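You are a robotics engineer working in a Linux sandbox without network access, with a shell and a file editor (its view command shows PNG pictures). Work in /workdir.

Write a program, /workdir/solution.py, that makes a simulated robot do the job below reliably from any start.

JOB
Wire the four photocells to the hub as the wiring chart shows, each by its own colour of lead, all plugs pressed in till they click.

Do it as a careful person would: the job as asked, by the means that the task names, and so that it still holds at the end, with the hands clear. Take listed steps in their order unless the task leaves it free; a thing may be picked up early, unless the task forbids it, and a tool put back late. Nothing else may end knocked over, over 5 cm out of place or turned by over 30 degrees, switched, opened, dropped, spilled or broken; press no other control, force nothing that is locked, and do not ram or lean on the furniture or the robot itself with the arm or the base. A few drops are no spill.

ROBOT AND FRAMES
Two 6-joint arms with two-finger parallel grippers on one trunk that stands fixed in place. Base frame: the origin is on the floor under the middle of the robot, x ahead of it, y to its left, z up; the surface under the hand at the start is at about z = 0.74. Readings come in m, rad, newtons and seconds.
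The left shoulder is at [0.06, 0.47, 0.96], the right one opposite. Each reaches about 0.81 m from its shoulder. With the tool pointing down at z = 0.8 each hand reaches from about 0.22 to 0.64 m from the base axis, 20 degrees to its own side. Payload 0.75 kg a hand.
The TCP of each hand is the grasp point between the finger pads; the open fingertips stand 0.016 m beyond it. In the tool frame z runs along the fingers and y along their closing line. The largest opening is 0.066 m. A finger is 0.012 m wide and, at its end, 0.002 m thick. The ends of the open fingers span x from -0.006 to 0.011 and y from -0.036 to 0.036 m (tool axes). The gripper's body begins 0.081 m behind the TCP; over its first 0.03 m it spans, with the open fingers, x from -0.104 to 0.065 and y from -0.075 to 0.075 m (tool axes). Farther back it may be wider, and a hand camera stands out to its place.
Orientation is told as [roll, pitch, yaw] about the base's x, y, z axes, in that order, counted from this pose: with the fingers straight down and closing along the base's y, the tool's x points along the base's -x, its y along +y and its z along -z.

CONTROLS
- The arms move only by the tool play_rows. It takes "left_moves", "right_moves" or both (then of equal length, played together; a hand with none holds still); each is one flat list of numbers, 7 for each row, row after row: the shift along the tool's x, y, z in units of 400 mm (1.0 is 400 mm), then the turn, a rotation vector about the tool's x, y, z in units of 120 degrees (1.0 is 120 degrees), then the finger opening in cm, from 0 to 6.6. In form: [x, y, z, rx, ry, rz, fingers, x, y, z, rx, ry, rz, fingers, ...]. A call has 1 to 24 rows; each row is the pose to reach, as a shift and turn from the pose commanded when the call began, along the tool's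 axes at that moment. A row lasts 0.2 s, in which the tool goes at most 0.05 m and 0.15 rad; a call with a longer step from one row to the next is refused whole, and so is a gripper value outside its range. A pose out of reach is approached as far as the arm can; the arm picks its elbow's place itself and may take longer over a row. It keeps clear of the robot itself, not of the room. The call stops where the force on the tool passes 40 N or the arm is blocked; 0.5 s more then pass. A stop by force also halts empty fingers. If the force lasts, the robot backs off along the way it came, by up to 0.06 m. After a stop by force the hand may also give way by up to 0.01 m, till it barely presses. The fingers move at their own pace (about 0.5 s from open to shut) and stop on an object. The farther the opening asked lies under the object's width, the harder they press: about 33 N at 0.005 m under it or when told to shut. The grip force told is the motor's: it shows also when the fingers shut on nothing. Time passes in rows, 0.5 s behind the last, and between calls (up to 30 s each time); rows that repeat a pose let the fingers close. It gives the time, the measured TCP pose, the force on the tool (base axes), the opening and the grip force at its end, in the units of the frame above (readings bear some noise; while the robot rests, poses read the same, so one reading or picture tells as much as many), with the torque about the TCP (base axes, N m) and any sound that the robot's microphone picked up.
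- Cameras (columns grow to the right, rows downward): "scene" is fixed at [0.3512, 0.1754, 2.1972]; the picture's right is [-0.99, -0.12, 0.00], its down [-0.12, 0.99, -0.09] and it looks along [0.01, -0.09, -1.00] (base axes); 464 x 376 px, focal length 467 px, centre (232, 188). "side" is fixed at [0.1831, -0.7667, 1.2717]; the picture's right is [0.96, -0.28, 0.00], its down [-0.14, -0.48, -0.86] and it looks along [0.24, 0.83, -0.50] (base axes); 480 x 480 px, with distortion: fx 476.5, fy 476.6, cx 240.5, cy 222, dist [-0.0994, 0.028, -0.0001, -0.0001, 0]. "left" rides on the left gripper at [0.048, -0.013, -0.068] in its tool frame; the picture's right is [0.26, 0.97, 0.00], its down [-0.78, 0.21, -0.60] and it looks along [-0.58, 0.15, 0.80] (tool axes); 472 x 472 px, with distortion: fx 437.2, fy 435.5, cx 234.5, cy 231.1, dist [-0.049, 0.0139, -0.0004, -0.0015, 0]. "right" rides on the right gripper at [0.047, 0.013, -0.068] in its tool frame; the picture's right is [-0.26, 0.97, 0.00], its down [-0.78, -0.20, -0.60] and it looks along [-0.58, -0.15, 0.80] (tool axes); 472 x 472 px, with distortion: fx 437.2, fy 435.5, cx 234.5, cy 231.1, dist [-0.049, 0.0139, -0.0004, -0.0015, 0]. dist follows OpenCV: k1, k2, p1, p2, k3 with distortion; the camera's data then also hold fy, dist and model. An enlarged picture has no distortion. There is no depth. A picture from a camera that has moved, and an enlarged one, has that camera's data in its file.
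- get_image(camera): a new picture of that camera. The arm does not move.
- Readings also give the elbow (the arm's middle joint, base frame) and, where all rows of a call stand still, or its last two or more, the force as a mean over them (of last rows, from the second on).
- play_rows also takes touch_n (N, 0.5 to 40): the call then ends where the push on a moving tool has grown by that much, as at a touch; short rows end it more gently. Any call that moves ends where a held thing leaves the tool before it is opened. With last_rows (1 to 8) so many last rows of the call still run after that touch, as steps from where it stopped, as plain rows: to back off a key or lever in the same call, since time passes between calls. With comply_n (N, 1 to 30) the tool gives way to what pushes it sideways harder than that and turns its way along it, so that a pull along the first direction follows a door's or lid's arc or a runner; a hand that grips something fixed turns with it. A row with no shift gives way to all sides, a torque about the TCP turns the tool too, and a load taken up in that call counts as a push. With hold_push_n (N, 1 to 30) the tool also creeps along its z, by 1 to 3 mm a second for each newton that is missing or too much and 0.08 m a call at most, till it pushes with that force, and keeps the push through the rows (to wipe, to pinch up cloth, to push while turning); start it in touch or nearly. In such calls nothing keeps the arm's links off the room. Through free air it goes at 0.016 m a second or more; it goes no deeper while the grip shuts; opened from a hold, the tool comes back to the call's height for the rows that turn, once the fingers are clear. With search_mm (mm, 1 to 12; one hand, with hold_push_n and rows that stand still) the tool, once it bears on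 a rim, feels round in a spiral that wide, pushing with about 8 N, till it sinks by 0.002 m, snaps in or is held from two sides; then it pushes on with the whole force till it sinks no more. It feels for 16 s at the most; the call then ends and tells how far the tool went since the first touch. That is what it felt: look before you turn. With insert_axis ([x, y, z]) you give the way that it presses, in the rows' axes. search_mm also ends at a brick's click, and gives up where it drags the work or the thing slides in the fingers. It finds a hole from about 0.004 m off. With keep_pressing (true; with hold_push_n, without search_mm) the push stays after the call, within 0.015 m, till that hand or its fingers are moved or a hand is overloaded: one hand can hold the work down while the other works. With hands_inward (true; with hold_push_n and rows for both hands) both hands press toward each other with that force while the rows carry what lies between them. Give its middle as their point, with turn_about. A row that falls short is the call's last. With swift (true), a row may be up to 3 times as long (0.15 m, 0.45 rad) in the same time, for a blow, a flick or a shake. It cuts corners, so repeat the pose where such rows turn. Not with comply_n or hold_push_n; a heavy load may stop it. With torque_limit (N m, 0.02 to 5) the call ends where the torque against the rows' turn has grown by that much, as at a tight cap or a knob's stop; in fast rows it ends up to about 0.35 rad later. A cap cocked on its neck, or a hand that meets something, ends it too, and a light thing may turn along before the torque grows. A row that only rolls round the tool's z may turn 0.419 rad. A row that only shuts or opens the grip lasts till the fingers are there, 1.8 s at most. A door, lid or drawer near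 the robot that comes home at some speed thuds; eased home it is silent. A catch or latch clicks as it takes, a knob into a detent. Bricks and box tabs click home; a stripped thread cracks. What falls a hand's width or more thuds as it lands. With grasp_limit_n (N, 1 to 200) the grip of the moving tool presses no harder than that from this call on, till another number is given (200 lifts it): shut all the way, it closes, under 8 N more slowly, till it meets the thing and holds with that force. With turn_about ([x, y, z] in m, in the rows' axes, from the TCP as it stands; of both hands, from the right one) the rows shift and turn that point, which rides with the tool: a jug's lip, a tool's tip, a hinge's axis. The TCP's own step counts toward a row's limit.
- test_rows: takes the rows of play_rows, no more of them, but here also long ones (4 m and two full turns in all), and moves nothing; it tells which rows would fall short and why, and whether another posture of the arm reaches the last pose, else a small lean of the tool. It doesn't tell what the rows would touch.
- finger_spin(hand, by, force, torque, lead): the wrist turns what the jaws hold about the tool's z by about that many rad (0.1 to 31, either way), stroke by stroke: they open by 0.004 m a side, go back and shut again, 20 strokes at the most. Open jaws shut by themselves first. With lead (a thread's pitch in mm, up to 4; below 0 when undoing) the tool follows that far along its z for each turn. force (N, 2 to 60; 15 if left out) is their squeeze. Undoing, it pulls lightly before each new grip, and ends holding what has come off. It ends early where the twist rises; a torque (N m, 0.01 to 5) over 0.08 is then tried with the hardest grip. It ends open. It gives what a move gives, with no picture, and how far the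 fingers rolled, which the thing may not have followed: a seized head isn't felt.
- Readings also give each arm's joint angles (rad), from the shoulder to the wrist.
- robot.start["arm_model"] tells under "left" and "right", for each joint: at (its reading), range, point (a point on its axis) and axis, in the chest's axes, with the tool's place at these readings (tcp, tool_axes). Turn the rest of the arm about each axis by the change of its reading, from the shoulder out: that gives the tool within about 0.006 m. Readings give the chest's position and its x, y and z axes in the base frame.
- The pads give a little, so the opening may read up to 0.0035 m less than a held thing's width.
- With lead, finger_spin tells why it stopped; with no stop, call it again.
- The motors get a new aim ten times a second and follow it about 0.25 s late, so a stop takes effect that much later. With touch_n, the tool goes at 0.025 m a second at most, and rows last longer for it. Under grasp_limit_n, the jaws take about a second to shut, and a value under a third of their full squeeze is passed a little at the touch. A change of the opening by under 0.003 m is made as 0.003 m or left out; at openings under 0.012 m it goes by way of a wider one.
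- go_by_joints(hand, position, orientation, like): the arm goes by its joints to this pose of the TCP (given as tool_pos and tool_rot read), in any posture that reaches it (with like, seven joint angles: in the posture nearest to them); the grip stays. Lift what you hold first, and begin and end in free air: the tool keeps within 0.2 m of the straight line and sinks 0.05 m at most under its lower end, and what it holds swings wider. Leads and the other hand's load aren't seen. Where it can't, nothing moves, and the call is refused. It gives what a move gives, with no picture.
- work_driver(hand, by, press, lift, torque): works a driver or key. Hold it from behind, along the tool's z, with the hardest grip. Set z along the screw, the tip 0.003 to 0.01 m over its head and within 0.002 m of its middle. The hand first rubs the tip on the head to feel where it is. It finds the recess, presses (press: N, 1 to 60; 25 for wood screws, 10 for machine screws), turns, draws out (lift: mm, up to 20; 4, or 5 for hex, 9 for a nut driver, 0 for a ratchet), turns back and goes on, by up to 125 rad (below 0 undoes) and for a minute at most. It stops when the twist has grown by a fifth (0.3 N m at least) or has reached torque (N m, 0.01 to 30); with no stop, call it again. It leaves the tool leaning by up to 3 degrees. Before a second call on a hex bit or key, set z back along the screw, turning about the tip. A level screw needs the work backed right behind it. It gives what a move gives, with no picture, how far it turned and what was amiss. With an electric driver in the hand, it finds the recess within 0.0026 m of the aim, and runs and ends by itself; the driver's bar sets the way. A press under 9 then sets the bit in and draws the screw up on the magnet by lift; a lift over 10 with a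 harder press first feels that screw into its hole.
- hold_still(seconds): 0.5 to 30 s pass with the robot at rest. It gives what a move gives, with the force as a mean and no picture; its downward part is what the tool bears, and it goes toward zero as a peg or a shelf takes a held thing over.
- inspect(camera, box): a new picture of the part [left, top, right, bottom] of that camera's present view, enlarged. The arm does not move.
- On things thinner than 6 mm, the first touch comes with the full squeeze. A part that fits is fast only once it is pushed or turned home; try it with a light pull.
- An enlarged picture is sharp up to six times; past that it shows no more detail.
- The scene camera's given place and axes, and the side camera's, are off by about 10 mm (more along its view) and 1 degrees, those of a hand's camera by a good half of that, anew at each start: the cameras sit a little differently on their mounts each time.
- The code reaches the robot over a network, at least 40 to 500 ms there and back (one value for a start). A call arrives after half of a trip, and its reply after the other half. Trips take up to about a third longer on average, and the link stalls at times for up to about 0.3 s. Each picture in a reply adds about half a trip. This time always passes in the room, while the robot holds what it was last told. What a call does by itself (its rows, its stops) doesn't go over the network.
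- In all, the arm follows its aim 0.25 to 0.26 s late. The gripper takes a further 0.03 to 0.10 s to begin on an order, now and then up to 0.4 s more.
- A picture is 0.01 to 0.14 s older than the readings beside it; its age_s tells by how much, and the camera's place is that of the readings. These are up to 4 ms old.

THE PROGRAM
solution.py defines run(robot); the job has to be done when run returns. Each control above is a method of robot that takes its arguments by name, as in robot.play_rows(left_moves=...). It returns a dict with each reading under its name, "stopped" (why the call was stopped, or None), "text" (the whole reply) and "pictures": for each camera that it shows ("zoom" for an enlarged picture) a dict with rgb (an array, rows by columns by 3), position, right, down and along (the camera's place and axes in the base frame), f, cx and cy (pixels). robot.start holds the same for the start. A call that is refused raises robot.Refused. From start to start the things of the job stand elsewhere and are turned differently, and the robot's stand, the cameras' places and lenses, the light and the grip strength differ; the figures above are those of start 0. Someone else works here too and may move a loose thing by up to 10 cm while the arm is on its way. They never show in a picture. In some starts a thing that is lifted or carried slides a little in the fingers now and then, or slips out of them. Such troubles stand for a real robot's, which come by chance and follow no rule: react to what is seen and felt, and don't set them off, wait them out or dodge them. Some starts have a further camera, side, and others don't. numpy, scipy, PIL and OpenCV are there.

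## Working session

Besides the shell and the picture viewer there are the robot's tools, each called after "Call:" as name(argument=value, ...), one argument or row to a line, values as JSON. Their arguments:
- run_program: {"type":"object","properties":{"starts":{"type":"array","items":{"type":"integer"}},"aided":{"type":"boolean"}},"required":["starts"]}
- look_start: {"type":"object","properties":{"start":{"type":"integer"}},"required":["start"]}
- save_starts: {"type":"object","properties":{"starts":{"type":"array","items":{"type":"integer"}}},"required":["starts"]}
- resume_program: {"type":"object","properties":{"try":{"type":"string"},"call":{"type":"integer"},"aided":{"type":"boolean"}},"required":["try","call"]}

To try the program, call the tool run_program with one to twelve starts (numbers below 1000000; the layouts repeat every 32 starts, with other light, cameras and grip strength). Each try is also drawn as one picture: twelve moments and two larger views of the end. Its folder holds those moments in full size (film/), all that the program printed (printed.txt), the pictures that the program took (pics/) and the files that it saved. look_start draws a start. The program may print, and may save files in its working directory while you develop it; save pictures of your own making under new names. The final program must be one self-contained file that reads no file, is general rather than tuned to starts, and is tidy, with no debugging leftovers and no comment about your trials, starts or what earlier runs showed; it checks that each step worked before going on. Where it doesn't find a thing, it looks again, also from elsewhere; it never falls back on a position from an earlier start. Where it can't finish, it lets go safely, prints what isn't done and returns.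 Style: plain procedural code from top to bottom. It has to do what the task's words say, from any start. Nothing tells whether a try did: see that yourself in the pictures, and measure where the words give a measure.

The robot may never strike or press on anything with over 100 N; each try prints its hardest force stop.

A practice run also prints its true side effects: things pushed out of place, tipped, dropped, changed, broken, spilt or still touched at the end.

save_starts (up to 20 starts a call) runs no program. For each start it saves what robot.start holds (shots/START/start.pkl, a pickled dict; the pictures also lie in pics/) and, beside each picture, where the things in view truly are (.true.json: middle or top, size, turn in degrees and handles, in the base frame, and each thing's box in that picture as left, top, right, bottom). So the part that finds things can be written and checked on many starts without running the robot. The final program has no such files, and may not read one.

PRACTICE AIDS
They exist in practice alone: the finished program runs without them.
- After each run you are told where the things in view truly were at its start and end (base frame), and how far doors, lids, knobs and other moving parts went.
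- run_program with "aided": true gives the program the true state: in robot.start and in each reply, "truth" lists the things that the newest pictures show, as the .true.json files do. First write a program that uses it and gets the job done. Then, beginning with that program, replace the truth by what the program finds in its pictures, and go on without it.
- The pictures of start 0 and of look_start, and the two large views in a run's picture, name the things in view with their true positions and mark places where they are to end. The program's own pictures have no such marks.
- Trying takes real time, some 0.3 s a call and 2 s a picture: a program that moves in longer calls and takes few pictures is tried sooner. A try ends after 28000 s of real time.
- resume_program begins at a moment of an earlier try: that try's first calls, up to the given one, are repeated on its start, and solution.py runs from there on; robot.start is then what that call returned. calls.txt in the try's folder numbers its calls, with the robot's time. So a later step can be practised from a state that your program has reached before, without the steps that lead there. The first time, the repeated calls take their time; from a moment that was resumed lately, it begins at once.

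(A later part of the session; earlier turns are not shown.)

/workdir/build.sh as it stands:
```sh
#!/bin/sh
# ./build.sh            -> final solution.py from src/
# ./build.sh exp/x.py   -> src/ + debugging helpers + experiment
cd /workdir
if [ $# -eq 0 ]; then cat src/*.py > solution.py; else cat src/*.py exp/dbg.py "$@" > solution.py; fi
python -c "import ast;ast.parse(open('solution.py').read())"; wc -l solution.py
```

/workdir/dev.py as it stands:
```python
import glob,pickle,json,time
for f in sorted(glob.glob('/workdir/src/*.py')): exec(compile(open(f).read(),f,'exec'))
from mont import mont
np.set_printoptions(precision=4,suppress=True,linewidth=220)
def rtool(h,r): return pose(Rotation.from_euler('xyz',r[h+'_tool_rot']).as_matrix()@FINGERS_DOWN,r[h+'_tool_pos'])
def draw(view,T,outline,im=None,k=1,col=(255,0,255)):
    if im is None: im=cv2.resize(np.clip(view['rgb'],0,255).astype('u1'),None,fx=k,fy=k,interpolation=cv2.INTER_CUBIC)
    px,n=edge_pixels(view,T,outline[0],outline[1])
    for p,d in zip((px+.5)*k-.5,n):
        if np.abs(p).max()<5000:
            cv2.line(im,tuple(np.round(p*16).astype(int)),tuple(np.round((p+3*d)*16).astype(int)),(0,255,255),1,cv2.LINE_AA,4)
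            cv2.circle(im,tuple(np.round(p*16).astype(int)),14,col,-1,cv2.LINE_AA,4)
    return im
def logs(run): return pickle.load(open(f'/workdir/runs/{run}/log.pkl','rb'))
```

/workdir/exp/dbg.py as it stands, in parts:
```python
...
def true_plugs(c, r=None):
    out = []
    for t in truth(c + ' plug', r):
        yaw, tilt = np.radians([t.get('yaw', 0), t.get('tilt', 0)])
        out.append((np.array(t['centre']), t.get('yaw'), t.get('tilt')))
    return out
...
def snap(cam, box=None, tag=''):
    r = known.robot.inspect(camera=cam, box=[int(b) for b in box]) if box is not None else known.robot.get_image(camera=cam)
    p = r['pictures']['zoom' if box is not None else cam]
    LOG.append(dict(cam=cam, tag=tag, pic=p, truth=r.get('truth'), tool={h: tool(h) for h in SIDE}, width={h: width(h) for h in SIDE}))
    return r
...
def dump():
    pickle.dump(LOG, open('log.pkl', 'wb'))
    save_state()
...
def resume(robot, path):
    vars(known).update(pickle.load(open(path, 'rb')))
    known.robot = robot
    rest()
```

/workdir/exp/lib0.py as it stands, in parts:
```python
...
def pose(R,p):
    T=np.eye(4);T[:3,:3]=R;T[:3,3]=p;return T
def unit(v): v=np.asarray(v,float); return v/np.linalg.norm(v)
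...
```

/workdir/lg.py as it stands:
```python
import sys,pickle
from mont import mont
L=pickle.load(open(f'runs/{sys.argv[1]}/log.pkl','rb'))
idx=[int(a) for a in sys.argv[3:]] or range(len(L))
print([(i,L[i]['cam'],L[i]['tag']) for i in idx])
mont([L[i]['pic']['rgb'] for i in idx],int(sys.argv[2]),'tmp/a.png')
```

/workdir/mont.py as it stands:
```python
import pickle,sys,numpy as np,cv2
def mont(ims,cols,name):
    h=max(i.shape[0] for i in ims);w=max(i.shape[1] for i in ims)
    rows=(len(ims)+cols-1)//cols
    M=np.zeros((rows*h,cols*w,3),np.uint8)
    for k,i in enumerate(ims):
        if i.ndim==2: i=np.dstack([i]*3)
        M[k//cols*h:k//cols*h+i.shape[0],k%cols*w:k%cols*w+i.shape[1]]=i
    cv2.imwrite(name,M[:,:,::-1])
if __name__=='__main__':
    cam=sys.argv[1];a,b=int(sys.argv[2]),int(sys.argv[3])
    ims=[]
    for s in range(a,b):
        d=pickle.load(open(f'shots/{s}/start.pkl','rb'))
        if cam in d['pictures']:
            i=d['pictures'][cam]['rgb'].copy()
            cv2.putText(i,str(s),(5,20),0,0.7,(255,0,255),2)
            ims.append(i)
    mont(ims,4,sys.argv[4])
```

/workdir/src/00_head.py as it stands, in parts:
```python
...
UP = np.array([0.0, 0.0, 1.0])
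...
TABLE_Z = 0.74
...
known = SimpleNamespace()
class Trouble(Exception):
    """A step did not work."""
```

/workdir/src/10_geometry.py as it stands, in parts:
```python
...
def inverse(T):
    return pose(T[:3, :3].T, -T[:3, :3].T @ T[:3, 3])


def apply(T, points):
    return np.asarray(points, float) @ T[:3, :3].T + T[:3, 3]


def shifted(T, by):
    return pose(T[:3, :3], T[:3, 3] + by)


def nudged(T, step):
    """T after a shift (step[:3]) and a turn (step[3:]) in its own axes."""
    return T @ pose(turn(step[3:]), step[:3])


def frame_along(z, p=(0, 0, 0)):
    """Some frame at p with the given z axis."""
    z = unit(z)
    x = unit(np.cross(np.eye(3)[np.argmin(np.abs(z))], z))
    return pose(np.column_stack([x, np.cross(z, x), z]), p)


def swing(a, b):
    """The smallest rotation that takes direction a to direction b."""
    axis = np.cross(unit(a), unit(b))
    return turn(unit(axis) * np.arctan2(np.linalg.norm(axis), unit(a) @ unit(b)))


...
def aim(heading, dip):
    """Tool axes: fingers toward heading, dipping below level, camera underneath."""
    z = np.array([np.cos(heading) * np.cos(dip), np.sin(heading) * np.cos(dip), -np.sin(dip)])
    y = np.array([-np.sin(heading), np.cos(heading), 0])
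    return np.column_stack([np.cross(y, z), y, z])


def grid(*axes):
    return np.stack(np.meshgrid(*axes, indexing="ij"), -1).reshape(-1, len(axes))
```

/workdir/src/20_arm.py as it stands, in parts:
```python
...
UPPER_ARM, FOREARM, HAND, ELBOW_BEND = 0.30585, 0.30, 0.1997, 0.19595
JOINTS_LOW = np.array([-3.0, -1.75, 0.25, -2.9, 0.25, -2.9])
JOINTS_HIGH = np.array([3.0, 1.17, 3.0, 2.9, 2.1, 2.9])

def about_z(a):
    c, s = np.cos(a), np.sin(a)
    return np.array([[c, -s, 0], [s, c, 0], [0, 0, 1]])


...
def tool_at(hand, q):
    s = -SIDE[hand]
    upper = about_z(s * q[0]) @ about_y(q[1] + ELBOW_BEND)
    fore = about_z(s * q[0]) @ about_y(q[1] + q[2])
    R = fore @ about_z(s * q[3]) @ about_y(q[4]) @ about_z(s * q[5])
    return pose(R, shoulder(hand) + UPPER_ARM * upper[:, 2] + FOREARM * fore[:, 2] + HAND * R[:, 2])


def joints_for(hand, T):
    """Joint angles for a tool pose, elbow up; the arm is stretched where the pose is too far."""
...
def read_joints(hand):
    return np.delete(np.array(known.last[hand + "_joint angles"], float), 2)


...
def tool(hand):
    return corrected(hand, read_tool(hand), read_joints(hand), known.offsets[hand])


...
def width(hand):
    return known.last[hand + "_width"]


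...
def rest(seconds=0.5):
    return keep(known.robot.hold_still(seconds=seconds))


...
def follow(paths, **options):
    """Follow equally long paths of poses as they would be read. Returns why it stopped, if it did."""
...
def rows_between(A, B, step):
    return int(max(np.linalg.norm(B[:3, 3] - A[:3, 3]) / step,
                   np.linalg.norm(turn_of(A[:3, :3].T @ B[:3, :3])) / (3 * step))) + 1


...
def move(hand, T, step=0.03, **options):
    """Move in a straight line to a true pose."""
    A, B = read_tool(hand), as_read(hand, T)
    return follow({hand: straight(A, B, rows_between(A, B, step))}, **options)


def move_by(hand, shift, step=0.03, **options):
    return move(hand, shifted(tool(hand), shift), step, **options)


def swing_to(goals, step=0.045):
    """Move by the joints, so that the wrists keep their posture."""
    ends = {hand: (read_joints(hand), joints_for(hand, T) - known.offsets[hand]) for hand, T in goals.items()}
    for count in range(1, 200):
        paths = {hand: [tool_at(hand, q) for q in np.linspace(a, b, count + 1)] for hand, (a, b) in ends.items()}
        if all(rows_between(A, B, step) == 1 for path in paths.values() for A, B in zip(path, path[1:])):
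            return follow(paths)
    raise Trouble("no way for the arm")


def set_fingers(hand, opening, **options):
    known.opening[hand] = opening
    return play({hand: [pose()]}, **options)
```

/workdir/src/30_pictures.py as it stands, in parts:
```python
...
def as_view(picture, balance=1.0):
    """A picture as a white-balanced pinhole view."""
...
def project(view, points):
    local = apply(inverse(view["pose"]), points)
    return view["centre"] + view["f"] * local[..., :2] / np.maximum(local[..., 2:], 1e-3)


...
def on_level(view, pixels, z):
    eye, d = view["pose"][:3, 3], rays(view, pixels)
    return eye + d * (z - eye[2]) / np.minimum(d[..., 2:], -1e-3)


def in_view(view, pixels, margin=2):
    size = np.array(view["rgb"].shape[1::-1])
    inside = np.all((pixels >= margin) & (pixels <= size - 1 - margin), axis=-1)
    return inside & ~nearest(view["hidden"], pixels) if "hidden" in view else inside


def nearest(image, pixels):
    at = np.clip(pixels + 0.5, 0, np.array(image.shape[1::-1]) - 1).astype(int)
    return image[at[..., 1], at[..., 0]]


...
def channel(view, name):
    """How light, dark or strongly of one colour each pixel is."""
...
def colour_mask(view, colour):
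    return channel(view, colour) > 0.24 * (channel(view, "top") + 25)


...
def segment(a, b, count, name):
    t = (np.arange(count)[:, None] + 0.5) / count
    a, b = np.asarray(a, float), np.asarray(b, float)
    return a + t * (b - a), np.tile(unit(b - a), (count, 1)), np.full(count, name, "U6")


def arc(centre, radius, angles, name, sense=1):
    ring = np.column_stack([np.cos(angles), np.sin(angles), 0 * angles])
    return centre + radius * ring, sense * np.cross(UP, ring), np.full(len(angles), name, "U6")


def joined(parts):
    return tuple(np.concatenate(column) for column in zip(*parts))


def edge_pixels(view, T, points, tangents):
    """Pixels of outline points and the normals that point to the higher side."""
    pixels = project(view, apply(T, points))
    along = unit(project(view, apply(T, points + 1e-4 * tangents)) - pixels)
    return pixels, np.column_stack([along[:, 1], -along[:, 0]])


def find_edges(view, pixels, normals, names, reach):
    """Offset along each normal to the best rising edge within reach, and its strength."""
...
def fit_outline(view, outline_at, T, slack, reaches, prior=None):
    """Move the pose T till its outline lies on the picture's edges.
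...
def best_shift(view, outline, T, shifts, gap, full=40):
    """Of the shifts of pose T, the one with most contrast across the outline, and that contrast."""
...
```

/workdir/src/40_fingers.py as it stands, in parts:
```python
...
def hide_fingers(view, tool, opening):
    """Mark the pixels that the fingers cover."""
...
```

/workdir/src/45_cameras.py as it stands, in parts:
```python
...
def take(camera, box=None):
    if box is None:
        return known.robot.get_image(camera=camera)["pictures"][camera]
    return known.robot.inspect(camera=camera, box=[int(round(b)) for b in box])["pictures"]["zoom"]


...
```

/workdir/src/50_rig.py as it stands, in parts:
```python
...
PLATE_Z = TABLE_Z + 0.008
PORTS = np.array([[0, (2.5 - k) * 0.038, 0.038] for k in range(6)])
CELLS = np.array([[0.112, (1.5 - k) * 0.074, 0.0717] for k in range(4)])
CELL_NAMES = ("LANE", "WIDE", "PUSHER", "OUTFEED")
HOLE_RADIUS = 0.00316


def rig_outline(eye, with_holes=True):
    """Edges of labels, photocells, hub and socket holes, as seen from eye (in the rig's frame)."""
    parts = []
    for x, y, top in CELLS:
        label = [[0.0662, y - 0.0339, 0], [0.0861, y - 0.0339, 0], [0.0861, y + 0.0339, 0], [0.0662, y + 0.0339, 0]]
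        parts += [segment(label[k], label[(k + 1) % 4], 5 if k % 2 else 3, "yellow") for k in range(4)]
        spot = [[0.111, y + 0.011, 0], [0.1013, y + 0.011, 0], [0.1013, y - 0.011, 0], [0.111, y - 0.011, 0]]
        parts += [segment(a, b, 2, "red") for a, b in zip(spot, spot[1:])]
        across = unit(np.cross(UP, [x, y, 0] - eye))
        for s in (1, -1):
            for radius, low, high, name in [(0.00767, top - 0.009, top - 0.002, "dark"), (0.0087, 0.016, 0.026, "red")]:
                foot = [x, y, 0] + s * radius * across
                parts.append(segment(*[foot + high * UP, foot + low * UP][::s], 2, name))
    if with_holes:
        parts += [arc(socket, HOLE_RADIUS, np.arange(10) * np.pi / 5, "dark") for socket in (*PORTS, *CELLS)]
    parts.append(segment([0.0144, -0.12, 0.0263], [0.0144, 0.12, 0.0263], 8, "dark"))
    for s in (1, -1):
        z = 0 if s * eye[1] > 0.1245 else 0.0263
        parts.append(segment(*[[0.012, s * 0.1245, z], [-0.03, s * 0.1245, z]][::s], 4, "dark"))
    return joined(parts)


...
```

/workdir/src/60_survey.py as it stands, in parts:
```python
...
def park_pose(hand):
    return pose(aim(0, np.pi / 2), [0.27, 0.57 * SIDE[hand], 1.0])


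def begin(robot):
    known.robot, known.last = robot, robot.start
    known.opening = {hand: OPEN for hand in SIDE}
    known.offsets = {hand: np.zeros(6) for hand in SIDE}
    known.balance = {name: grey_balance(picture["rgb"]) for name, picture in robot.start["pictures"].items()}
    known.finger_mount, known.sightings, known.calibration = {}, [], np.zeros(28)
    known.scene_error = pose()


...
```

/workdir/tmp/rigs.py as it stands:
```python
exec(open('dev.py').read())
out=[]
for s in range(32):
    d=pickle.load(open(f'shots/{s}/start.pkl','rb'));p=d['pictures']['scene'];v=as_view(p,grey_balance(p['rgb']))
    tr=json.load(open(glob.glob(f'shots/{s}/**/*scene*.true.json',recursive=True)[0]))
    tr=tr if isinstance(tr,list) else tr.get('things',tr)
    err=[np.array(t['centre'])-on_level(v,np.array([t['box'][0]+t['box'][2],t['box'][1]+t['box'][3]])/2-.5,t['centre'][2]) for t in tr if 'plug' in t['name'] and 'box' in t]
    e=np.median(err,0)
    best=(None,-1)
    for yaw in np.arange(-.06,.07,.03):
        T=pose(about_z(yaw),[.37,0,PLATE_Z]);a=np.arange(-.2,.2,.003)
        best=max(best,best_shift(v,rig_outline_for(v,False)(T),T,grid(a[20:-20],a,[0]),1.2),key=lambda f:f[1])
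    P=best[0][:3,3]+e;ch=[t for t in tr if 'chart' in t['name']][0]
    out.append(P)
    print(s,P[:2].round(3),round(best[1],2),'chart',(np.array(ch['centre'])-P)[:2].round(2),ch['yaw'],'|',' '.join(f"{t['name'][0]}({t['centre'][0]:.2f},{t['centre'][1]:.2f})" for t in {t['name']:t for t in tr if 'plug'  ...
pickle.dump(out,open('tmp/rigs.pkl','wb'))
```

```bash
cd /workdir; sed -i "s/ch=\[t for t in tr if 'chart' in t\['name'\]\]\[0\]/ch=([t for t in tr if 'chart' in t['name']]+[dict(centre=P,yaw=0)])[0]/" tmp/rigs.py; python tmp/rigs.py | tail -26
```

```text
6 [0.397 0.03 ] 0.52 chart [0. 0.] 0 | y(0.28,-0.36) g(0.32,0.22) b(0.29,0.37) r(0.30,-0.18) True
7 [ 0.401 -0.069] 0.57 chart [0. 0.] 0 | y(0.28,-0.49) g(0.29,0.03) b(0.35,0.24) r(0.34,-0.33) True
8 [ 0.346 -0.019] 0.53 chart [ 0.32 -0.04] -93.0 | y(0.20,-0.39) g(0.33,0.17) b(0.38,0.31) r(0.23,-0.29) True
9 [0.348 0.03 ] 0.65 chart [ 0.31 -0.06] -93.0 | y(0.31,-0.41) g(0.38,0.28) b(0.25,0.33) r(0.34,-0.28) True
10 [ 0.449 -0.068] 0.57 chart [0. 0.] 0 | y(0.43,-0.42) g(0.40,0.17) b(0.40,0.30) r(0.41,-0.30) True
11 [0.349 0.032] 0.53 chart [0.3 0.1] -96.0 | y(0.31,-0.36) g(0.34,0.29) b(0.33,0.43) r(0.27,-0.19) True
12 [ 0.348 -0.069] 0.5 chart [ 0.31 -0.04] -98.0 | y(0.29,-0.45) g(0.30,0.18) b(0.34,0.34) r(0.28,-0.31) True
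13 [0.399 0.033] 0.68 chart [ 0.28 -0.06] -94.0 | y(0.26,-0.33) g(0.31,0.23) b(0.42,0.34) r(0.28,-0.21) True
14 [0.402 0.082] 0.64 chart [0. 0.] 0 | y(0.38,-0.37) g(0.32,0.30) b(0.32,0.41) r(0.30,-0.13) True
15 [0.353 0.132] 0.48 chart [ 0.29 -0.09] -90.0 | y(0.33,-0.30) g(0.25,0.32) b(0.34,0.42) r(0.32,-0.11) True
16 [0.448 0.078] 0.57 chart [0. 0.] 0 | y(0.30,-0.29) g(0.46,0.30) b(0.46,0.43) r(0.46,-0.21) True
17 [0.401 0.128] 0.59 chart [0.28 0.14] -80.0 | y(0.32,-0.30) g(0.45,0.39) b(0.31,0.48) r(0.29,-0.16) True
18 [ 0.348 -0.019] 0.5 chart [ 0.3  -0.07] -86.0 | y(0.25,-0.43) g(0.33,0.21) b(0.26,0.27) r(0.26,-0.32) True
19 [0.296 0.078] 0.66 chart [ 0.3  -0.03] -87.0 | y(0.20,-0.35) g(0.21,0.20) b(0.23,0.48) r(0.28,-0.21) True
20 [0.355 0.029] 0.57 chart [0.29 0.03] -89.0 | y(0.27,-0.40) g(0.33,0.30) b(0.34,0.45) r(0.20,-0.14) True
21 [ 0.399 -0.019] 0.52 chart [0. 0.] 0 | y(0.40,-0.40) g(0.43,0.20) b(0.35,0.32) r(0.30,-0.34) True
22 [ 0.35  -0.022] 0.42 chart [ 0.28 -0.05] -94.0 | y(0.22,-0.44) g(0.26,0.22) b(0.31,0.38) r(0.35,-0.28) True
23 [ 0.348 -0.07 ] 0.5 chart [ 0.29 -0.05] -90.0 | y(0.36,-0.43) g(0.29,0.12) b(0.29,0.25) r(0.22,-0.25) True
24 [0.454 0.082] 0.59 chart [0. 0.] 0 | y(0.48,-0.29) g(0.40,0.28) b(0.46,0.42) r(0.32,-0.16) True
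25 [ 0.401 -0.072] 0.56 chart [0.31 0.02] -86.0 | y(0.25,-0.44) g(0.38,0.14) b(0.28,0.30) r(0.42,-0.31) True
26 [0.401 0.083] 0.61 chart [ 0.33 -0.05] -89.0 | y(0.40,-0.36) g(0.40,0.33) b(0.36,0.49) r(0.36,-0.21) True
27 [ 0.346 -0.067] 0.66 chart [ 0.28 -0.07] -93.0 | y(0.23,-0.43) g(0.20,0.18) b(0.24,0.28) r(0.22,-0.23) True
28 [ 0.351 -0.019] 0.6 chart [0.29 0.09] -87.0 | y(0.32,-0.48) g(0.26,0.23) b(0.22,0.37) r(0.23,-0.23) True
29 [0.35  0.126] 0.46 chart [0.29 0.05] -85.0 | y(0.23,-0.31) g(0.39,0.40) b(0.24,0.51) r(0.34,-0.17) True
30 [0.401 0.082] 0.72 chart [0.32 0.04] -93.0 | y(0.30,-0.30) g(0.43,0.28) b(0.29,0.45) r(0.29,-0.17) True
31 [ 0.354 -0.019] 0.52 chart [ 0.28 -0.03] -90.0 | y(0.34,-0.40) g(0.35,0.19) b(0.38,0.36) r(0.25,-0.27) True
```

```bash
cd /workdir
cat > exp/e6.py <<'E'
def look_pose(h,X,R,dist,pix=(236,170)):
    d=unit([(pix[0]-234)/437,(pix[1]-231)/437,1]); M=known.mount[h]
    return pose(R,X-R@(M[:3,3]+dist*M[:3,:3]@d))
def run(robot):
    resume(robot,'/workdir/runs/007_start0/state.pkl'); snap('scene')
    for h,col in (('left','blue'),('right','yellow')):
        c,yaw,_=min(true_plugs(col,snap('scene')),key=lambda p:abs(p[0][1])); a=np.radians(yaw+90)
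        for hd,dip,dist in ((0,125,.13),(0.7,110,.13),(-0.7,110,.13),(0,85,.14),(0,140,.16),(1.5,125,.13),(-1.5,125,.13)):
            T=look_pose(h,c,aim(a+hd,np.radians(dip)),dist); T[2,3]=max(T[2,3],.785)
            swing_to({h:T}); rest(); snap(h,tag=col)
            v=dict(pose=tool(h)@known.mount[h],f=437,centre=np.array([234,231])); u=project(v,c)
            u=np.clip(u,118,354); snap(h,[*(u-118),*(u+118)],tag=col+' zoom')
        move_by(h,0.1*UP); swing_to({h:park_pose(h)})
    dump()
E
./build.sh exp/e6.py
```

```text
689 solution.py
```

Call:
resume_program(
  try="007_start0",
  call=51,
  aided=true,
)

```text
start 0: the program ran to its end; ended at 183 s after 65 calls; force stops 0; side effects: none; picture: runs/009_start0/film.png
truly, at the start (base frame, m): yellow lead middle [0.463, -0.377, 0.743]; yellow plug middle [0.349, -0.318, 0.746], turned -106.0 degrees; yellow plug middle [0.335, -0.365, 0.746], turned -106.0 degrees; green lead middle [0.386, 0.276, 0.743]; green plug middle [0.289, 0.343, 0.746], turned -130.0 degrees; green plug middle [0.258, 0.306, 0.746], turned -130.0 degrees; blue lead middle [0.521, 0.461, 0.743]; blue plug middle [0.396, 0.489, 0.746], turned -92.0 degrees; blue plug middle [0.394, 0.441, 0.746], turned -92.0 degrees; red lead middle [0.373, -0.105, 0.743]; red plug middle [0.277, -0.038, 0.746], turned -58.0 degrees; red plug middle [0.303, -0.078, 0.746], turned -58.0 degrees; wiring chart middle [0.701, 0.09, 0.873], turned -83.0 degrees
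truly, at the end (base frame, m): yellow lead middle [0.463, -0.377, 0.743]; yellow plug middle [0.349, -0.318, 0.746], turned -106.0 degrees; yellow plug middle [0.335, -0.365, 0.746], turned -106.0 degrees; green lead middle [0.386, 0.276, 0.743]; green plug middle [0.289, 0.343, 0.746], turned -130.0 degrees; green plug middle [0.258, 0.306, 0.746], turned -130.0 degrees; blue lead middle [0.521, 0.461, 0.743]; blue plug middle [0.396, 0.489, 0.746], turned -92.0 degrees; blue plug middle [0.394, 0.441, 0.746], turned -92.0 degrees; red lead middle [0.373, -0.105, 0.743]; red plug middle [0.277, -0.038, 0.746], turned -58.0 degrees; red plug middle [0.303, -0.078, 0.746], turned -58.0 degrees; short belt module middle [0.325, -0.72, 0.747], turned -91.0 degrees; long belt module middle [0.235, -0.735, 0.747], turned -88.0 degrees; long belt module middle [0.415, -0.735, 0.747], turned -91.0 degrees; long belt module middle [0.325, -0.835, 0.747], turned -93.0 degrees
```

```bash
cd /workdir; python lg.py 009_start0 3 3 9 13 18 24 28
```

```text
[(3, 'left', 'blue zoom'), (9, 'left', 'blue zoom'), (13, 'left', 'blue zoom'), (18, 'right', 'yellow zoom'), (24, 'right', 'yellow zoom'), (28, 'right', 'yellow zoom')]
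```

View /workdir/tmp/a.png

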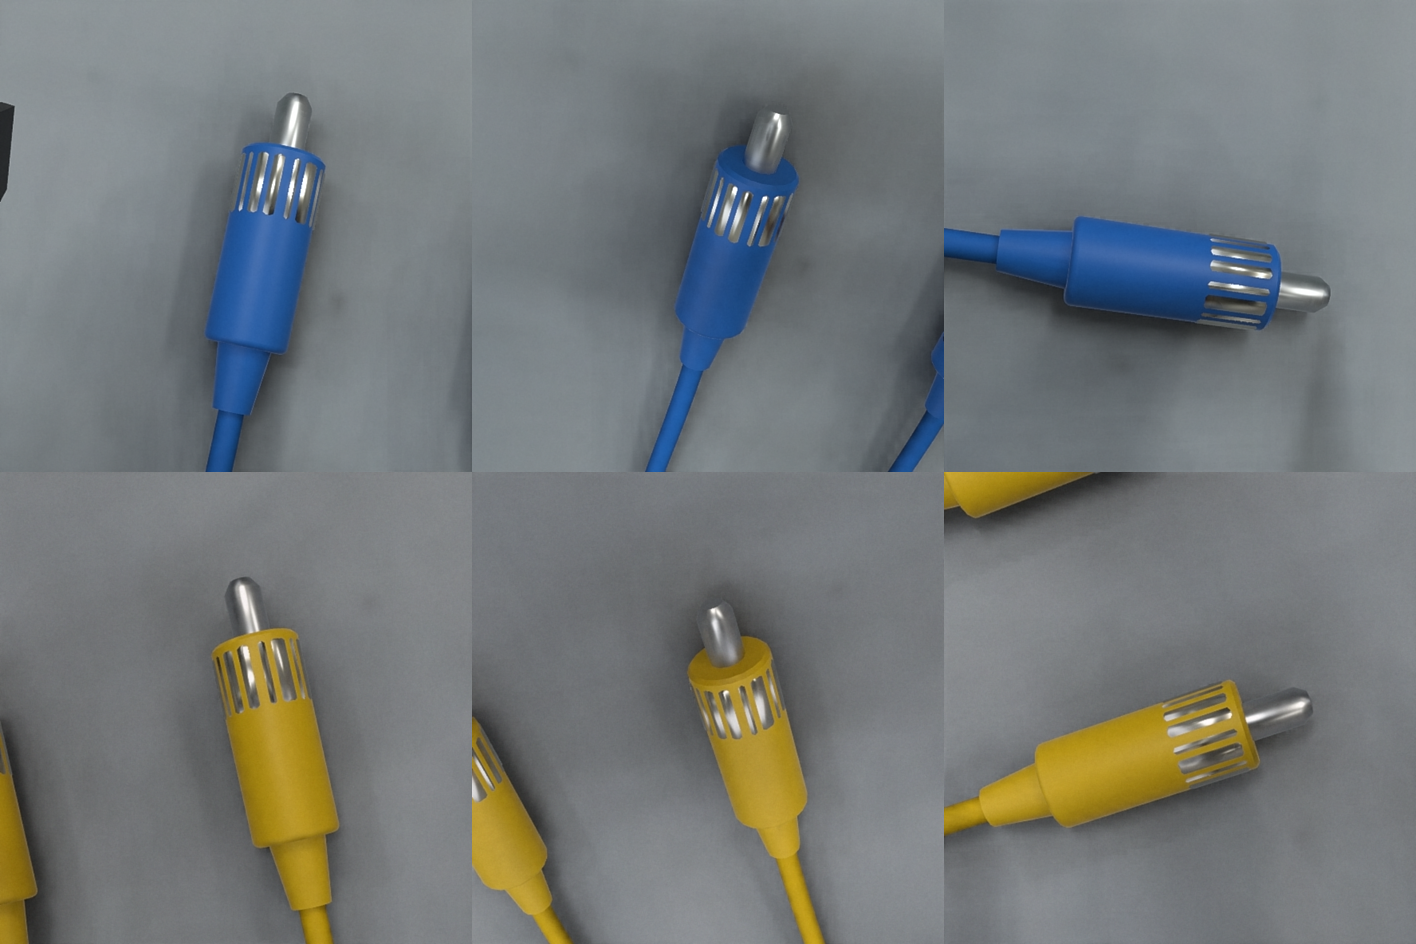

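```bash
cd /workdir; cat > tmp/plug2.py <<'E'
exec(open('dev.py').read())
vars(known).update(pickle.load(open('runs/007_start0/state.pkl','rb')))
names='r zf zr rb0 rb1 zb zs rf'.split()
m=np.array([.0063,.0155,-.0145,.004,.0028,-.0245,.006,.006])
def po(m,eye,c):
    r,zf,zr,rb0,rb1,zb,zs,rf=m;P=[];az=np.arctan2(eye[1],eye[0]);d=np.hypot(*eye[:2])
    for r0,z0,r1,z1,n in [(r,zr+.0015,r,zs-.001,8),(rb1,zb+.0005,rb0+(rb1-rb0)*.3,zr-.003,4)]:
        for s in(1,-1):
            a=az+s*np.arccos(r0/d);e=np.array([np.cos(a),np.sin(a),0]);A,B=r0*e+z0*UP,r1*e+z1*UP
            P.append(segment(*((A,B) if s>0 else (B,A)),n,c))
    for z,rr,s,out in[(zf,rf,1,0),(zr,r-.0004,-1,0),(zs,r,1,1)]:
        hid=(not out) and s*(eye[2]-z)>0;a=np.radians([-62,-52,-42,42,52,62] if not out else np.linspace(-55,55,12))+az+np.pi*hid
        P.append(arc(z*UP,rr,a,c,s*(1 if hid else -1)))
    return joined(P)
L=logs('009_start0');D=[]
for e in L:
    if e['tag'] not in('blue','yellow'): continue
    h=e['cam'];c=e['tag'];v=as_view(e['pic'],known.balance[h]);v['pose']=e['tool'][h]@known.mount[h];hide_fingers(v,e['tool'][h],.066)
    t=min([t for t in L[0]['truth'] if t['name']==c+' plug'],key=lambda t:abs(t['centre'][1]));a=np.radians(t['yaw']-90)
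    T=frame_along([np.cos(a),np.sin(a),0],[*t['centre'][:2],.7465]);f=lambda T:po(m,apply(inverse(T),v['pose'][:3,3]),c)
    s=np.arange(-.012,.012,.001);T,_=best_shift(v,f(T),T,grid(s,s,[0]),3)
    T,sh=fit_outline(v,f,T,[.02]*3+[.1,.1,.001],(6,4,3));print(c,T[:3,3],T[:3,2],sh);D.append(dict(v=v,T=T,c=c))
P={c:[d['T'] for d in D if d['c']==c][0] for c in('blue','yellow')}
for d in D: d['n']=np.zeros(3)
def place(d,p,n): return shifted(nudged(P[d['c']],p),d['n']+n)
for it in range(8):
    rows=[];y=[];N=8+12+3*len(D)
    for i,d in enumerate(D):
        v=d['v'];T=place(d,np.zeros(6),0);eye=apply(inverse(T),v['pose'][:3,3]);o=po(m,eye,d['c']);px,n=edge_pixels(v,T,o[0],o[1]);off,s=find_edges(v,px,n,o[2],[12,8,6,4,3,3,3,3][it]);k=(s>2)*1.
        g=lambda T2,pts:((project(v,apply(T2,pts))-px)*n).sum(1)/1e-5
        J=np.zeros((len(px),N));j=8+6*(d['c']=='yellow')
        J[:,:8]=np.column_stack([g(T,po(m+1e-5*e,eye,d['c'])[0]) for e in np.eye(8)])
        J[:,j:j+6]=np.column_stack([g(place(d,1e-5*e,0),o[0]) for e in np.eye(6)])
        J[:,20+3*i:23+3*i]=np.column_stack([g(place(d,np.zeros(6),1e-5*e),o[0]) for e in np.eye(3)])
        rows.append(J*k[:,None]);y.append(off*k)
    J=np.vstack(rows);y=np.concatenate(y);x=np.zeros(N);pr=np.r_[np.full(8,1e3),np.tile([1e2]*5+[1e8],2),np.full(3*len(D),1/.0005**2)];pr[1]=1e12
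    x0=np.r_[np.zeros(20),np.concatenate([d['n'] for d in D])]
    for k in range(8):
        w=1/(1+((y-J@x)/(3 if k<2 else .7))**2);x=np.linalg.solve((J.T*w)@J+np.diag(pr),(J.T*w)@y-pr*x0)
    m=m+x[:8];P['blue']=nudged(P['blue'],x[8:14]);P['yellow']=nudged(P['yellow'],x[14:20])
    for i,d in enumerate(D): d['n']+=x[20+3*i:23+3*i]
print(dict(zip(names,(m*1000).round(2).tolist())),np.median(np.abs(y-J@x)[y!=0]));print([(p[:3,3],p[:3,2]) for p in P.values()],np.array([d['n'] for d in D]).std(0))
for d in D:
    v=d['v'];T0=place(d,np.zeros(6),0);d['T'],sh=fit_outline(v,lambda T:po(m,apply(inverse(T),v['pose'][:3,3]),d['c']),T0,[.02]*3+[.3,.3,.001],(4,3,3));print(((d['T']-T0)[:3,3]*1000).round(1),np.degrees(d['T'][2,2]).round(1),round(sh,2))
def crop(d):
    v=d['v'];im=draw(v,d['T'],po(m,apply(inverse(d['T']),v['pose'][:3,3]),d['c']),k=2);u=(project(v,d['T'][:3,3])*2).astype(int)
    return im[max(0,u[1]-180):u[1]+220,max(0,u[0]-200):u[0]+150]
mont([crop(D[i]) for i in(0,3,5,11)],4,'tmp/a.png')
E
python tmp/plug2.py
```

```text
blue [0.3961 0.4453 0.7463] [-0.9958  0.0086  0.0914] 0.875
blue [0.3954 0.4456 0.7447] [-0.988  -0.02    0.1532] 0.9884220204661062
blue [0.3959 0.4451 0.7446] [-0.9968  0.0205  0.0778] 1.0
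blue [0.3947 0.4451 0.7466] [-0.9974  0.0096  0.0719] 1.0
blue [0.396  0.4452 0.7448] [-0.9934  0.0013  0.1146] 0.9583333333333334
blue [0.396  0.4462 0.7463] [-0.9951  0.0323  0.0937] 0.8644875933675534
blue [0.3955 0.4446 0.7443] [-0.9955  0.0051  0.0944] 1.0
yellow [ 0.3564 -0.315   0.7464] [-0.953   0.2771  0.1222] 0.875
yellow [ 0.3571 -0.3155  0.7455] [-0.9585  0.2712  0.0878] 1.0
yellow [ 0.3571 -0.3148  0.7453] [-0.9494  0.2859  0.1303] 1.0
yellow [ 0.3559 -0.3142  0.7486] [-0.9573  0.2801  0.0715] 0.931690970909365
yellow [ 0.356  -0.3149  0.7456] [-0.9509  0.2831  0.1249] 0.9375
yellow [ 0.3572 -0.3159  0.745 ] [-0.9548  0.2796  0.1014] 0.9956540060046614
yellow [ 0.3569 -0.3145  0.7455] [-0.9548  0.2512  0.159 ] 0.9791666666666666
{'r': 6.28, 'zf': 15.5, 'zr': -14.01, 'rb0': 3.52, 'rb1': 4.08, 'zb': -14.43, 'zs': 5.25, 'rf': 6.06} 0.12127366151152616
[(array([0.3956, 0.4453, 0.7452]), array([-0.9998,  0.0209, -0.0005])), (array([ 0.3569, -0.315 ,  0.7468]), array([-0.9622,  0.2725, -0.0007]))] [0.0002 0.0004 0.0001]
[ 0.  0. -0.] -0.4 0.83
[-0.  -0.1  0.2] 0.4 0.82
[ 0.1 -0.  -0.1] -0.8 0.83
[-0.1 -0.   0.1] -0.0 0.83
[ 0.1 -0.   0.2] 0.4 0.83
[-0.  0. -0.] 0.4 0.82
[-0.  -0.1  0.3] 0.4 0.83
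[-0.  0.  0.] 0.0 0.83
[ 0.1 -0.  -0.5] -0.7 0.83
[-0.1  0.1  0.4] 1.4 0.83
[-0.1  0.   0.1] -0.0 0.83
[-0.3  0.  -0.6] 0.9 0.79
[ 0.  -0.1 -0.4] 0.2 0.83
[-0.   0.   0.1] 0.2 0.83
```

View /workdir/tmp/a.png

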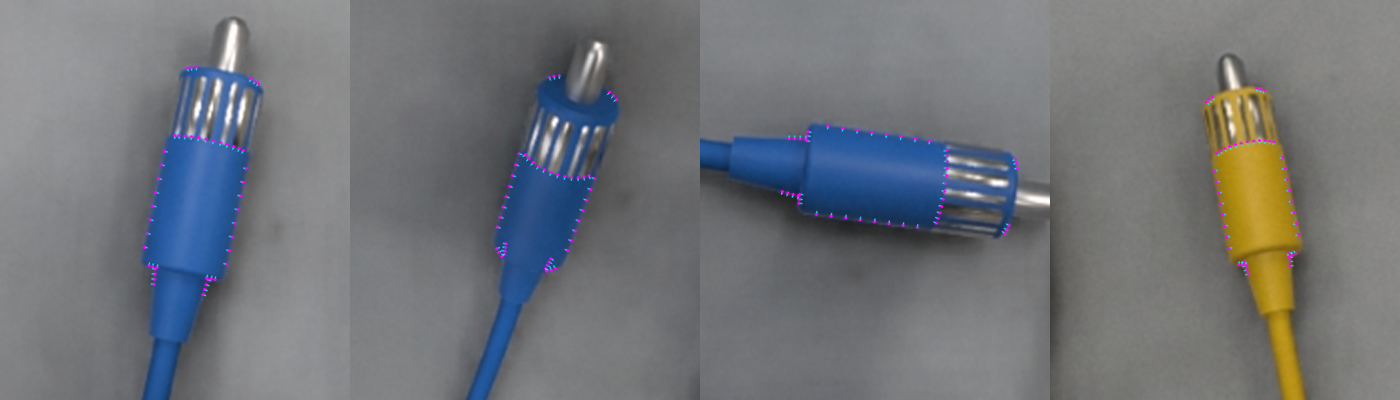

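```bash
cd /workdir; python - <<'E'
s=open('src/20_arm.py').read()
a=s.index('def swing_to');b=s.index('def set_fingers')
s=s[:a]+'''def joint_line(hand, first, last, count):
    """Joint angles on the way from first to last, with the TCP going straight and the wrist turning evenly."""
    ends = [tool_at(hand, q)[:3, 3] for q in (first, last)]
    line = np.linspace(first, last, count + 1)
    for q, goal in zip(line, np.linspace(*ends, count + 1)):
        for _ in range(4):
            at = tool_at(hand, q)[:3, 3]
            slopes = np.column_stack([(tool_at(hand, q + 1e-5 * e)[:3, 3] - at) / 1e-5 for e in np.eye(6)[:3]])
            q[:3] += np.linalg.solve(slopes.T @ slopes + 0.003 * np.eye(3), slopes.T @ (goal - at))
    return line


def glide(goals, step=0.04, **options):
    """Take one hand or both straight to true poses, in a way that keeps the wrists' postures."""
    ends = {hand: (read_joints(hand), joints_for(hand, T) - known.offsets[hand]) for hand, T in goals.items()}
    count = 1
    while True:
        paths = {hand: [tool_at(hand, q) for q in joint_line(hand, *ends[hand], count)] for hand in ends}
        longest = max(rows_between(A, B, step) for path in paths.values() for A, B in zip(path, path[1:]))
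        if longest == 1:
            return follow(paths, **options)
        if count > 200:
            raise Trouble("no way for the arm")
        count = max(count + 2, count * (longest - 1))


def settle(hand, T, within=0.0012, tries=4):
    """Correct the hand's place till it lies at T; the joints' friction holds it off."""
    for _ in range(tries):
        if np.linalg.norm(T[:3, 3] - tool(hand)[:3, 3]) < within:
            break
        move(hand, T)


def strain(hand, T):
    """How far a pose lies outside the joints' easy range (below 0: inside), in rad."""
    q = joints_for(hand, T)
    return np.max([JOINTS_LOW - q, q - JOINTS_HIGH])


'''+s[b:]
s=s.replace("JOINTS_LOW = np.array([-3.0, -1.75, 0.25, -2.9, 0.25, -2.9])","JOINTS_LOW = np.array([-3.0, -1.75, 0.45, -2.85, 0.3, -2.85])").replace("JOINTS_HIGH = np.array([3.0, 1.17, 3.0, 2.9, 2.1, 2.9])","JOINTS_HIGH = np.array([3.0, 1.17, 3.0, 2.85, 2.1, 2.85])")
open('src/20_arm.py','w').write(s)
s=open('src/60_survey.py').read().replace('swing_to','glide')
s=s.replace("    known.scene_error = pose()\n","    known.scene_error, known.chart, known.seated = pose(), None, {}\n")
open('src/60_survey.py','w').write(s)
s=open('src/50_rig.py').read()
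s=s.replace('''CELL_NAMES = ("LANE", "WIDE", "PUSHER", "OUTFEED")
''','''CELL_NAMES = ("LANE", "WIDE", "PUSHER", "OUTFEED")
PORT_NAMES = tuple(f"port {k + 1}" for k in range(6))
SOCKETS = dict(zip(CELL_NAMES + PORT_NAMES, (*CELLS, *PORTS)))
''').replace("for socket in (*PORTS, *CELLS)]","for socket in SOCKETS.values()]")
s=s.replace('''def rig_outline(eye''','''def socket_place(name):
    return apply(known.rig, SOCKETS[name])


def rig_outline(eye''',1)
open('src/50_rig.py','w').write(s)
E
cat > src/55_plugs.py <<'E'


# ---------------------------------------------------------------- seeing plugs

# A plug's frame: in the middle of its body, z toward the pin.
COLOURS = ("red", "green", "blue", "yellow")
PLUG_RADIUS, PLUG_FACE, PLUG_TIP = 0.00628, 0.015, 0.024
LYING_Z = TABLE_Z + PLUG_RADIUS

# Spots (along, across) that show the lead's colour, and spots around the plug that don't.
ON_PLUG = np.r_[grid([-0.012, -0.007, -0.002, 0.003], [-0.0045, 0, 0.0045]), grid([-0.017, -0.021, -0.025], [0])]
OFF_PLUG = np.r_[grid([-0.011, -0.003, 0.005, 0.013], [-0.0085, 0.0085]), grid([-0.02, -0.024], [-0.006, 0.006]),
                 grid([0.0205], [-0.003, 0, 0.003]), grid([0.026], [0])]
RIBBED = grid([0.008, 0.012], [-0.004, -0.002, 0, 0.002, 0.004])


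def plug_outline(eye, colour):
    """Edges of a plug's body and boot, as seen from eye (in the plug's frame)."""
    parts, facing = [], np.arctan2(eye[1], eye[0])
    for r0, z0, r1, z1, count in ((PLUG_RADIUS, -0.013, PLUG_RADIUS, 0.0037, 8), (0.003, -0.024, 0.0036, -0.019, 3)):
        for s in (1, -1):
            out = about_z(facing + s * np.arccos(min(1, r0 / np.hypot(*eye[:2]))))[:, 0]
            parts.append(segment(*[r0 * out + z0 * UP, r1 * out + z1 * UP][::s], count, colour))
    for z, radius, s in ((PLUG_FACE, 0.00606, 1), (-0.0145, 0.0059, -1)):
        beyond = s * (eye[2] - z) > 0
        angles = facing + np.pi * beyond + np.radians([-64, -55, -46, 46, 55, 64])
        parts.append(arc(z * UP, radius, angles, colour, s if beyond else -s))
    parts.append(arc(0.00475 * UP, PLUG_RADIUS, facing + np.radians(np.linspace(-55, 55, 10)), colour, -1))
    return joined(parts)


def colour_share(view, colour):
    """From 0 to 1, how surely each pixel has the colour."""
    return np.clip(channel(view, colour) / (0.3 * (channel(view, "top") + 25)) - 0.25, 0, 1)


def likeliest_plug(view, colour, centres, axes):
    """Of all these centres with all these axes, the pose that looks most like a plug, and its score (to 1)."""
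    share = colour_share(view, colour)
    centres, axes = np.repeat(centres, len(axes), 0), np.tile(axes, (len(centres), 1))
    across = unit(np.cross(axes, centres - view["pose"][:3, 3]))

    def mean_at(spots, unseen):
        pixels = project(view, centres[:, None] + spots[:, :1] * axes[:, None] + spots[:, 1:] * across[:, None])
        return np.where(in_view(view, pixels, 0), nearest(share, pixels), unseen).mean(1)

    score = mean_at(ON_PLUG, 0.3) - mean_at(OFF_PLUG, 0.1) - 0.5 * np.maximum(0, 0.3 - mean_at(RIBBED, 0.3))
    best = np.argmax(score)
    return frame_along(axes[best], centres[best]), score[best]


def fit_plug(view, colour, T, shift=0.01, tilt=0.3):
    """A plug's exact pose in a near view, and the fit's share."""
    return fit_outline(view, lambda P: plug_outline(apply(inverse(P), view["pose"][:3, 3]), colour), T,
                       [shift] * 3 + [tilt, tilt, 0.001], (9, 6, 4, 3, 3))


def level_directions(count):
    angles = np.arange(count) * 2 * np.pi / count
    return np.column_stack([np.cos(angles), np.sin(angles), 0 * angles])


def thick_spots(view, colour, distance):
    """Pixels in the middle of coloured patches that are thicker than a cord."""
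    depth = cv2.distanceTransform(colour_mask(view, colour).astype(np.uint8), cv2.DIST_L2, 5)
    patches, count = ndimage.label(depth > 0.0036 * view["f"] / distance)
    return [np.array(spot[::-1]) for spot in ndimage.center_of_mass(depth, patches, range(1, count + 1))]


def lying_plugs(view, colour):
    """Poses of the plugs of one colour that lie in a view, as if on the table."""
    eye, span, found = view["pose"][:3, 3], np.arange(-0.009, 0.0091, 0.0015), []
    distance = np.linalg.norm(on_level(view, view["centre"], LYING_Z) - eye)
    for spot in thick_spots(view, colour, distance):
        place = on_level(view, spot, LYING_Z)
        if np.linalg.norm(place - eye) < 2 * distance:
            T, score = likeliest_plug(view, colour, place + grid(span, span, [0]), level_directions(36))
            if score > 0.62 and all(np.linalg.norm(T[:3, 3] - other[:3, 3]) > 0.012 for other in found):
                found.append(T)
    return found


def held_plug(hand, colour):
    """The pose of the plug between the fingers, in the tool frame, or None if there is none."""
    if not 0.008 < width(hand) < 0.016:
        return None
    view = as_view(take(hand), known.balance[hand])
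    view["pose"] = known.mount[hand]
    angles = np.radians(np.arange(10, 171, 8))
    T, _ = likeliest_plug(view, colour, grid(np.arange(-0.016, 0.0221, 0.001), [0], np.arange(-0.008, 0.0321, 0.002)),
                          np.column_stack([np.sin(angles), 0 * angles, np.cos(angles)]))
    T, share = fit_plug(view, colour, T)
    return T if share > 0.5 and abs(T[1, 3]) < 0.003 else None
E
cat > src/65_room.py <<'E'


# ---------------------------------------------------------------- room for the hand

def box_points(low, high, spacing=0.012):
    return grid(*[np.linspace(a, b, int((b - a) / spacing) + 2) for a, b in zip(low, high)])


# The gripper without its fingers, in the tool frame: rail, motor and wrist, bracket.
GRIPPER = np.r_[box_points([-0.026, -0.075, -0.111], [0.026, 0.075, -0.081]),
                box_points([-0.03, -0.035, -0.22], [0.03, 0.035, -0.111], 0.025),
                box_points([-0.1045, -0.021, -0.115], [-0.03, 0.021, -0.0957], 0.015)]
CAMERA_BODY = box_points([-0.012, -0.012, -0.022], [0.012, 0.012, 0])

# Hub, photocells with their rail, and plate, as boxes in the rig's frame.
RIG_BOXES = [([-0.034, -0.125, 0], [0.015, 0.125, 0.027]), ([-0.008, -0.103, 0], [0.008, 0.103, 0.038]),
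             ([0.098, -0.15, 0], [0.158, 0.15, 0.05]), ([-0.048, -0.154, -0.008], [0.16, 0.154, 0])] + [
    ([x - 0.009, y - 0.009, 0], [x + 0.009, y + 0.009, z]) for x, y, z in CELLS]
PLATFORM = ([-0.5, -0.7, 0.77], [0.187, 0.7, 0.832])


def hand_points(hand, opening):
    """Points all over a hand but for its very fingertips, in the tool frame."""
    fingers = [[x, s * (opening / 2 + 0.002 + 0.446 * min(back, 0.05) * out), 0.016 - back]
               for back in np.arange(0.015, 0.09, 0.01) for s in (1, -1) for out in (0, 1)
               for x in (-0.002 - 0.351 * back, 0.008 + 0.2 * back)]
    return np.r_[GRIPPER, apply(known.mount[hand], CAMERA_BODY), fingers]


def box_distance(points, low, high):
    beyond = np.maximum(low - points, points - high)
    return np.min(np.linalg.norm(np.maximum(beyond, 0), axis=-1) + np.minimum(beyond.max(-1), 0))


def clearance(points, plugged=()):
    """The least distance of points from the rig, the plugs in it, the chart and the robot's platform."""
    boxes = RIG_BOXES + [(SOCKETS[name] - [0.006, 0.006, 0], SOCKETS[name] + [0.006, 0.006, 0.048]) for name in plugged]
    on_rig = apply(inverse(known.rig), points)
    gaps = [box_distance(on_rig, *box) for box in boxes] + [box_distance(points, *PLATFORM)]
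    if known.chart is not None:
        gaps.append(box_distance(apply(inverse(known.chart), points), *CHART_BOX))
    return min(gaps)


def ease(hand, T, opening, plugged=()):
    """How well a pose suits the arm and the room: below 0 it won't do, 1 is ample."""
    margin = -strain(hand, T) / 0.35
    if margin < 0:
        return margin
    room = (clearance(apply(T, hand_points(hand, opening)), plugged) - 0.003) / 0.02
    return min(margin, room, 1) + 0.02 * (min(margin, 2) + min(room, 2))


# ---------------------------------------------------------------- poses for taking and plugging

LEAN = np.radians(36)
FINGERTIPS = np.array([[-0.002, 0, 0.016], [0.008, 0, 0.016]])


def grasp_pose(plug, R, depth):
    """The tool pose with axes R in which the fingertips reach that deep past a plug's axis."""
    axis = plug[:3, 2]
    inward = unit(R[:, 2] - (R[:, 2] @ axis) * axis)
    corner = max(FINGERTIPS @ R.T, key=lambda c: c @ inward)
    return pose(R, plug[:3, 3] - 0.004 * axis + depth * inward - corner)


def lying_grasp(plug, lean, reverse=False):
    """The tool pose for a lying plug, leaning back over its cord, with the camera on the pin's side or in reverse."""
    axis = plug[:3, 2]
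    R = aim(np.arctan2(-axis[1], -axis[0]), np.pi / 2 + lean)
    return grasp_pose(plug, R @ about_z(np.pi * reverse), 0.0048)


def upright_grasp(centre, heading):
    """The tool pose for a plug that hangs or stands with its pin down."""
    return grasp_pose(frame_along(-UP, centre), aim(heading, LEAN), 0.008)


USUAL_HOLD = inverse(upright_grasp(np.zeros(3), 0)) @ frame_along(-UP)


def upright_pose(held, tip, heading):
    """The tool pose in which the held plug points down with its tip at a place."""
    R = aim(heading, np.pi / 2 - np.arctan2(held[0, 2], held[2, 2]))
    R = swing(R @ held[:3, 2], -UP) @ R
    return pose(R, tip - R @ apply(held, PLUG_TIP * UP))


def plug_in_heading(hand, socket, held, plugged):
    """The best heading from which a hand can plug into a socket, and its ease."""
    def rate(heading):
        home = upright_pose(held, socket_place(socket) - 0.009 * UP, heading)
        return min(ease(hand, home, 0.024, plugged), -strain(hand, shifted(home, 0.09 * UP)) / 0.2)

    return max(((heading, rate(heading)) for heading in np.radians(np.arange(-110, 111, 5))), key=lambda c: c[1])
E
cat > tmp/reach.py <<'E'
exec(open('dev.py').read())
vars(known).update(pickle.load(open('runs/007_start0/state.pkl','rb')));known.chart=None
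print(USUAL_HOLD)
seq=[('right','port 6',[]),('left','PUSHER',['port 6']),('right','PUSHER',[]),('left','port 6',['PUSHER']),('left','LANE',['port 6','PUSHER']),('right','port 5',['port 6','PUSHER','LANE']),('left','port 5',['port 6','PUSHER','LANE']),('left','port 1',['LANE','port 5']),('left','WIDE',['port 1','LANE','port 5','PUSHER']),('right','OUTFEED',['port 5','port 6','PUSHER']),('right','port 3',['port 5','port 6','port 1']),('left','port 3',['port 5','port 6','port 1']),('right','PUSHER',['port 5','port 6'])]
print(' '*12+' '.join(f'{h[0]}:{s:8s}' for h,s,_ in seq))
for x,y in [(.3,-.02),(.3,.08),(.35,-.07),(.35,.03),(.35,.13),(.4,-.07),(.4,.03),(.4,.13),(.45,-.07),(.45,.08)]:
    known.rig=pose(p=[x,y,PLATE_Z])
    print(f'{x:.2f} {y:+.2f} ',' '.join('%4d %5.2f'%(np.degrees(r[0]),r[1]) for r in [plug_in_heading(h,s,USUAL_HOLD,p) for h,s,p in seq]))
E
time python tmp/reach.py
```

```text
[[ 0.     -0.5878  0.809   0.0059]
 [ 1.      0.      0.      0.    ]
 [ 0.      0.809   0.5878  0.0119]
 [ 0.      0.      0.      1.    ]]
            r:port 6   l:PUSHER   r:PUSHER   l:port 6   l:LANE     r:port 5   l:port 5   l:port 1   l:WIDE     r:OUTFEED  r:port 3   l:port 3   r:PUSHER  
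0.30 -0.02   110  0.84  -25  0.83  -25  0.83 -100  0.77   35  0.85  -59  0.30 -100  0.77 -105  0.83  -20  0.81  110  0.83  -20  0.28   25  0.25  -25  0.83
0.30 +0.08   110  0.85 -110  0.82   20  0.82  -95  0.78   45  0.88  -20  0.27  -90  0.80 -110  0.82   29  0.85  110  0.82   35  0.24   25  0.26    0  0.72
0.35 -0.07   110  0.84  -80  0.62  -35  0.85  -90  0.50 -110  0.81  -40  0.75  -95  0.73  -25  0.85  -20  0.81   65  0.83    0  0.78  -20  0.75  -35  0.85
0.35 +0.03    25  0.85  -14  0.80   14  0.80  -95  0.78   45  0.86  -25  0.58  -90  0.80 -105  0.83   25  0.83  110  0.82   20  0.75    0  0.78   -5  0.79
0.35 +0.13    25  0.85 -110  0.82   25  0.66   20  0.83   45  0.88   90  0.27  -90  0.80 -105  0.82   29  0.85   20  0.81   35  0.56    0  0.77   80  0.55
0.40 -0.07   110  0.85  -35  0.37  -25  0.83  -80  0.32  -75  0.80  -40  0.75  -35  0.57  -20  0.83  -14  0.76   65  0.83    0  0.78  -20  0.75  -25  0.83
0.40 +0.03   110  0.84  -14  0.80   14  0.80  -90  0.80   35  0.85  -20  0.53  -90  0.80 -105  0.84   14  0.80   75  0.80   20  0.75    0  0.78   75  0.76
0.40 +0.13    20  0.84  -75  0.80   70  0.47   14  0.82   45  0.87   90  0.27  -90  0.81 -105  0.83   29  0.85   80  0.79   40  0.40    0  0.77   70  0.47
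0.45 -0.07    65  0.85  -50 -0.60   70  0.82  -50  0.10  -75  0.80  -40  0.74  -35  0.37  -90  0.82  -20  0.53   65  0.83    0  0.77  -20  0.74   70  0.82
0.45 +0.08    90  0.82  -75  0.80   25  0.52  -90  0.80   35  0.85   -5  0.27  -90  0.80  -65  0.85   20  0.81   75  0.80   29  0.57    0  0.78   65  0.47
real	0m3.569s
user	0m3.630s
sys	0m0.072s
```

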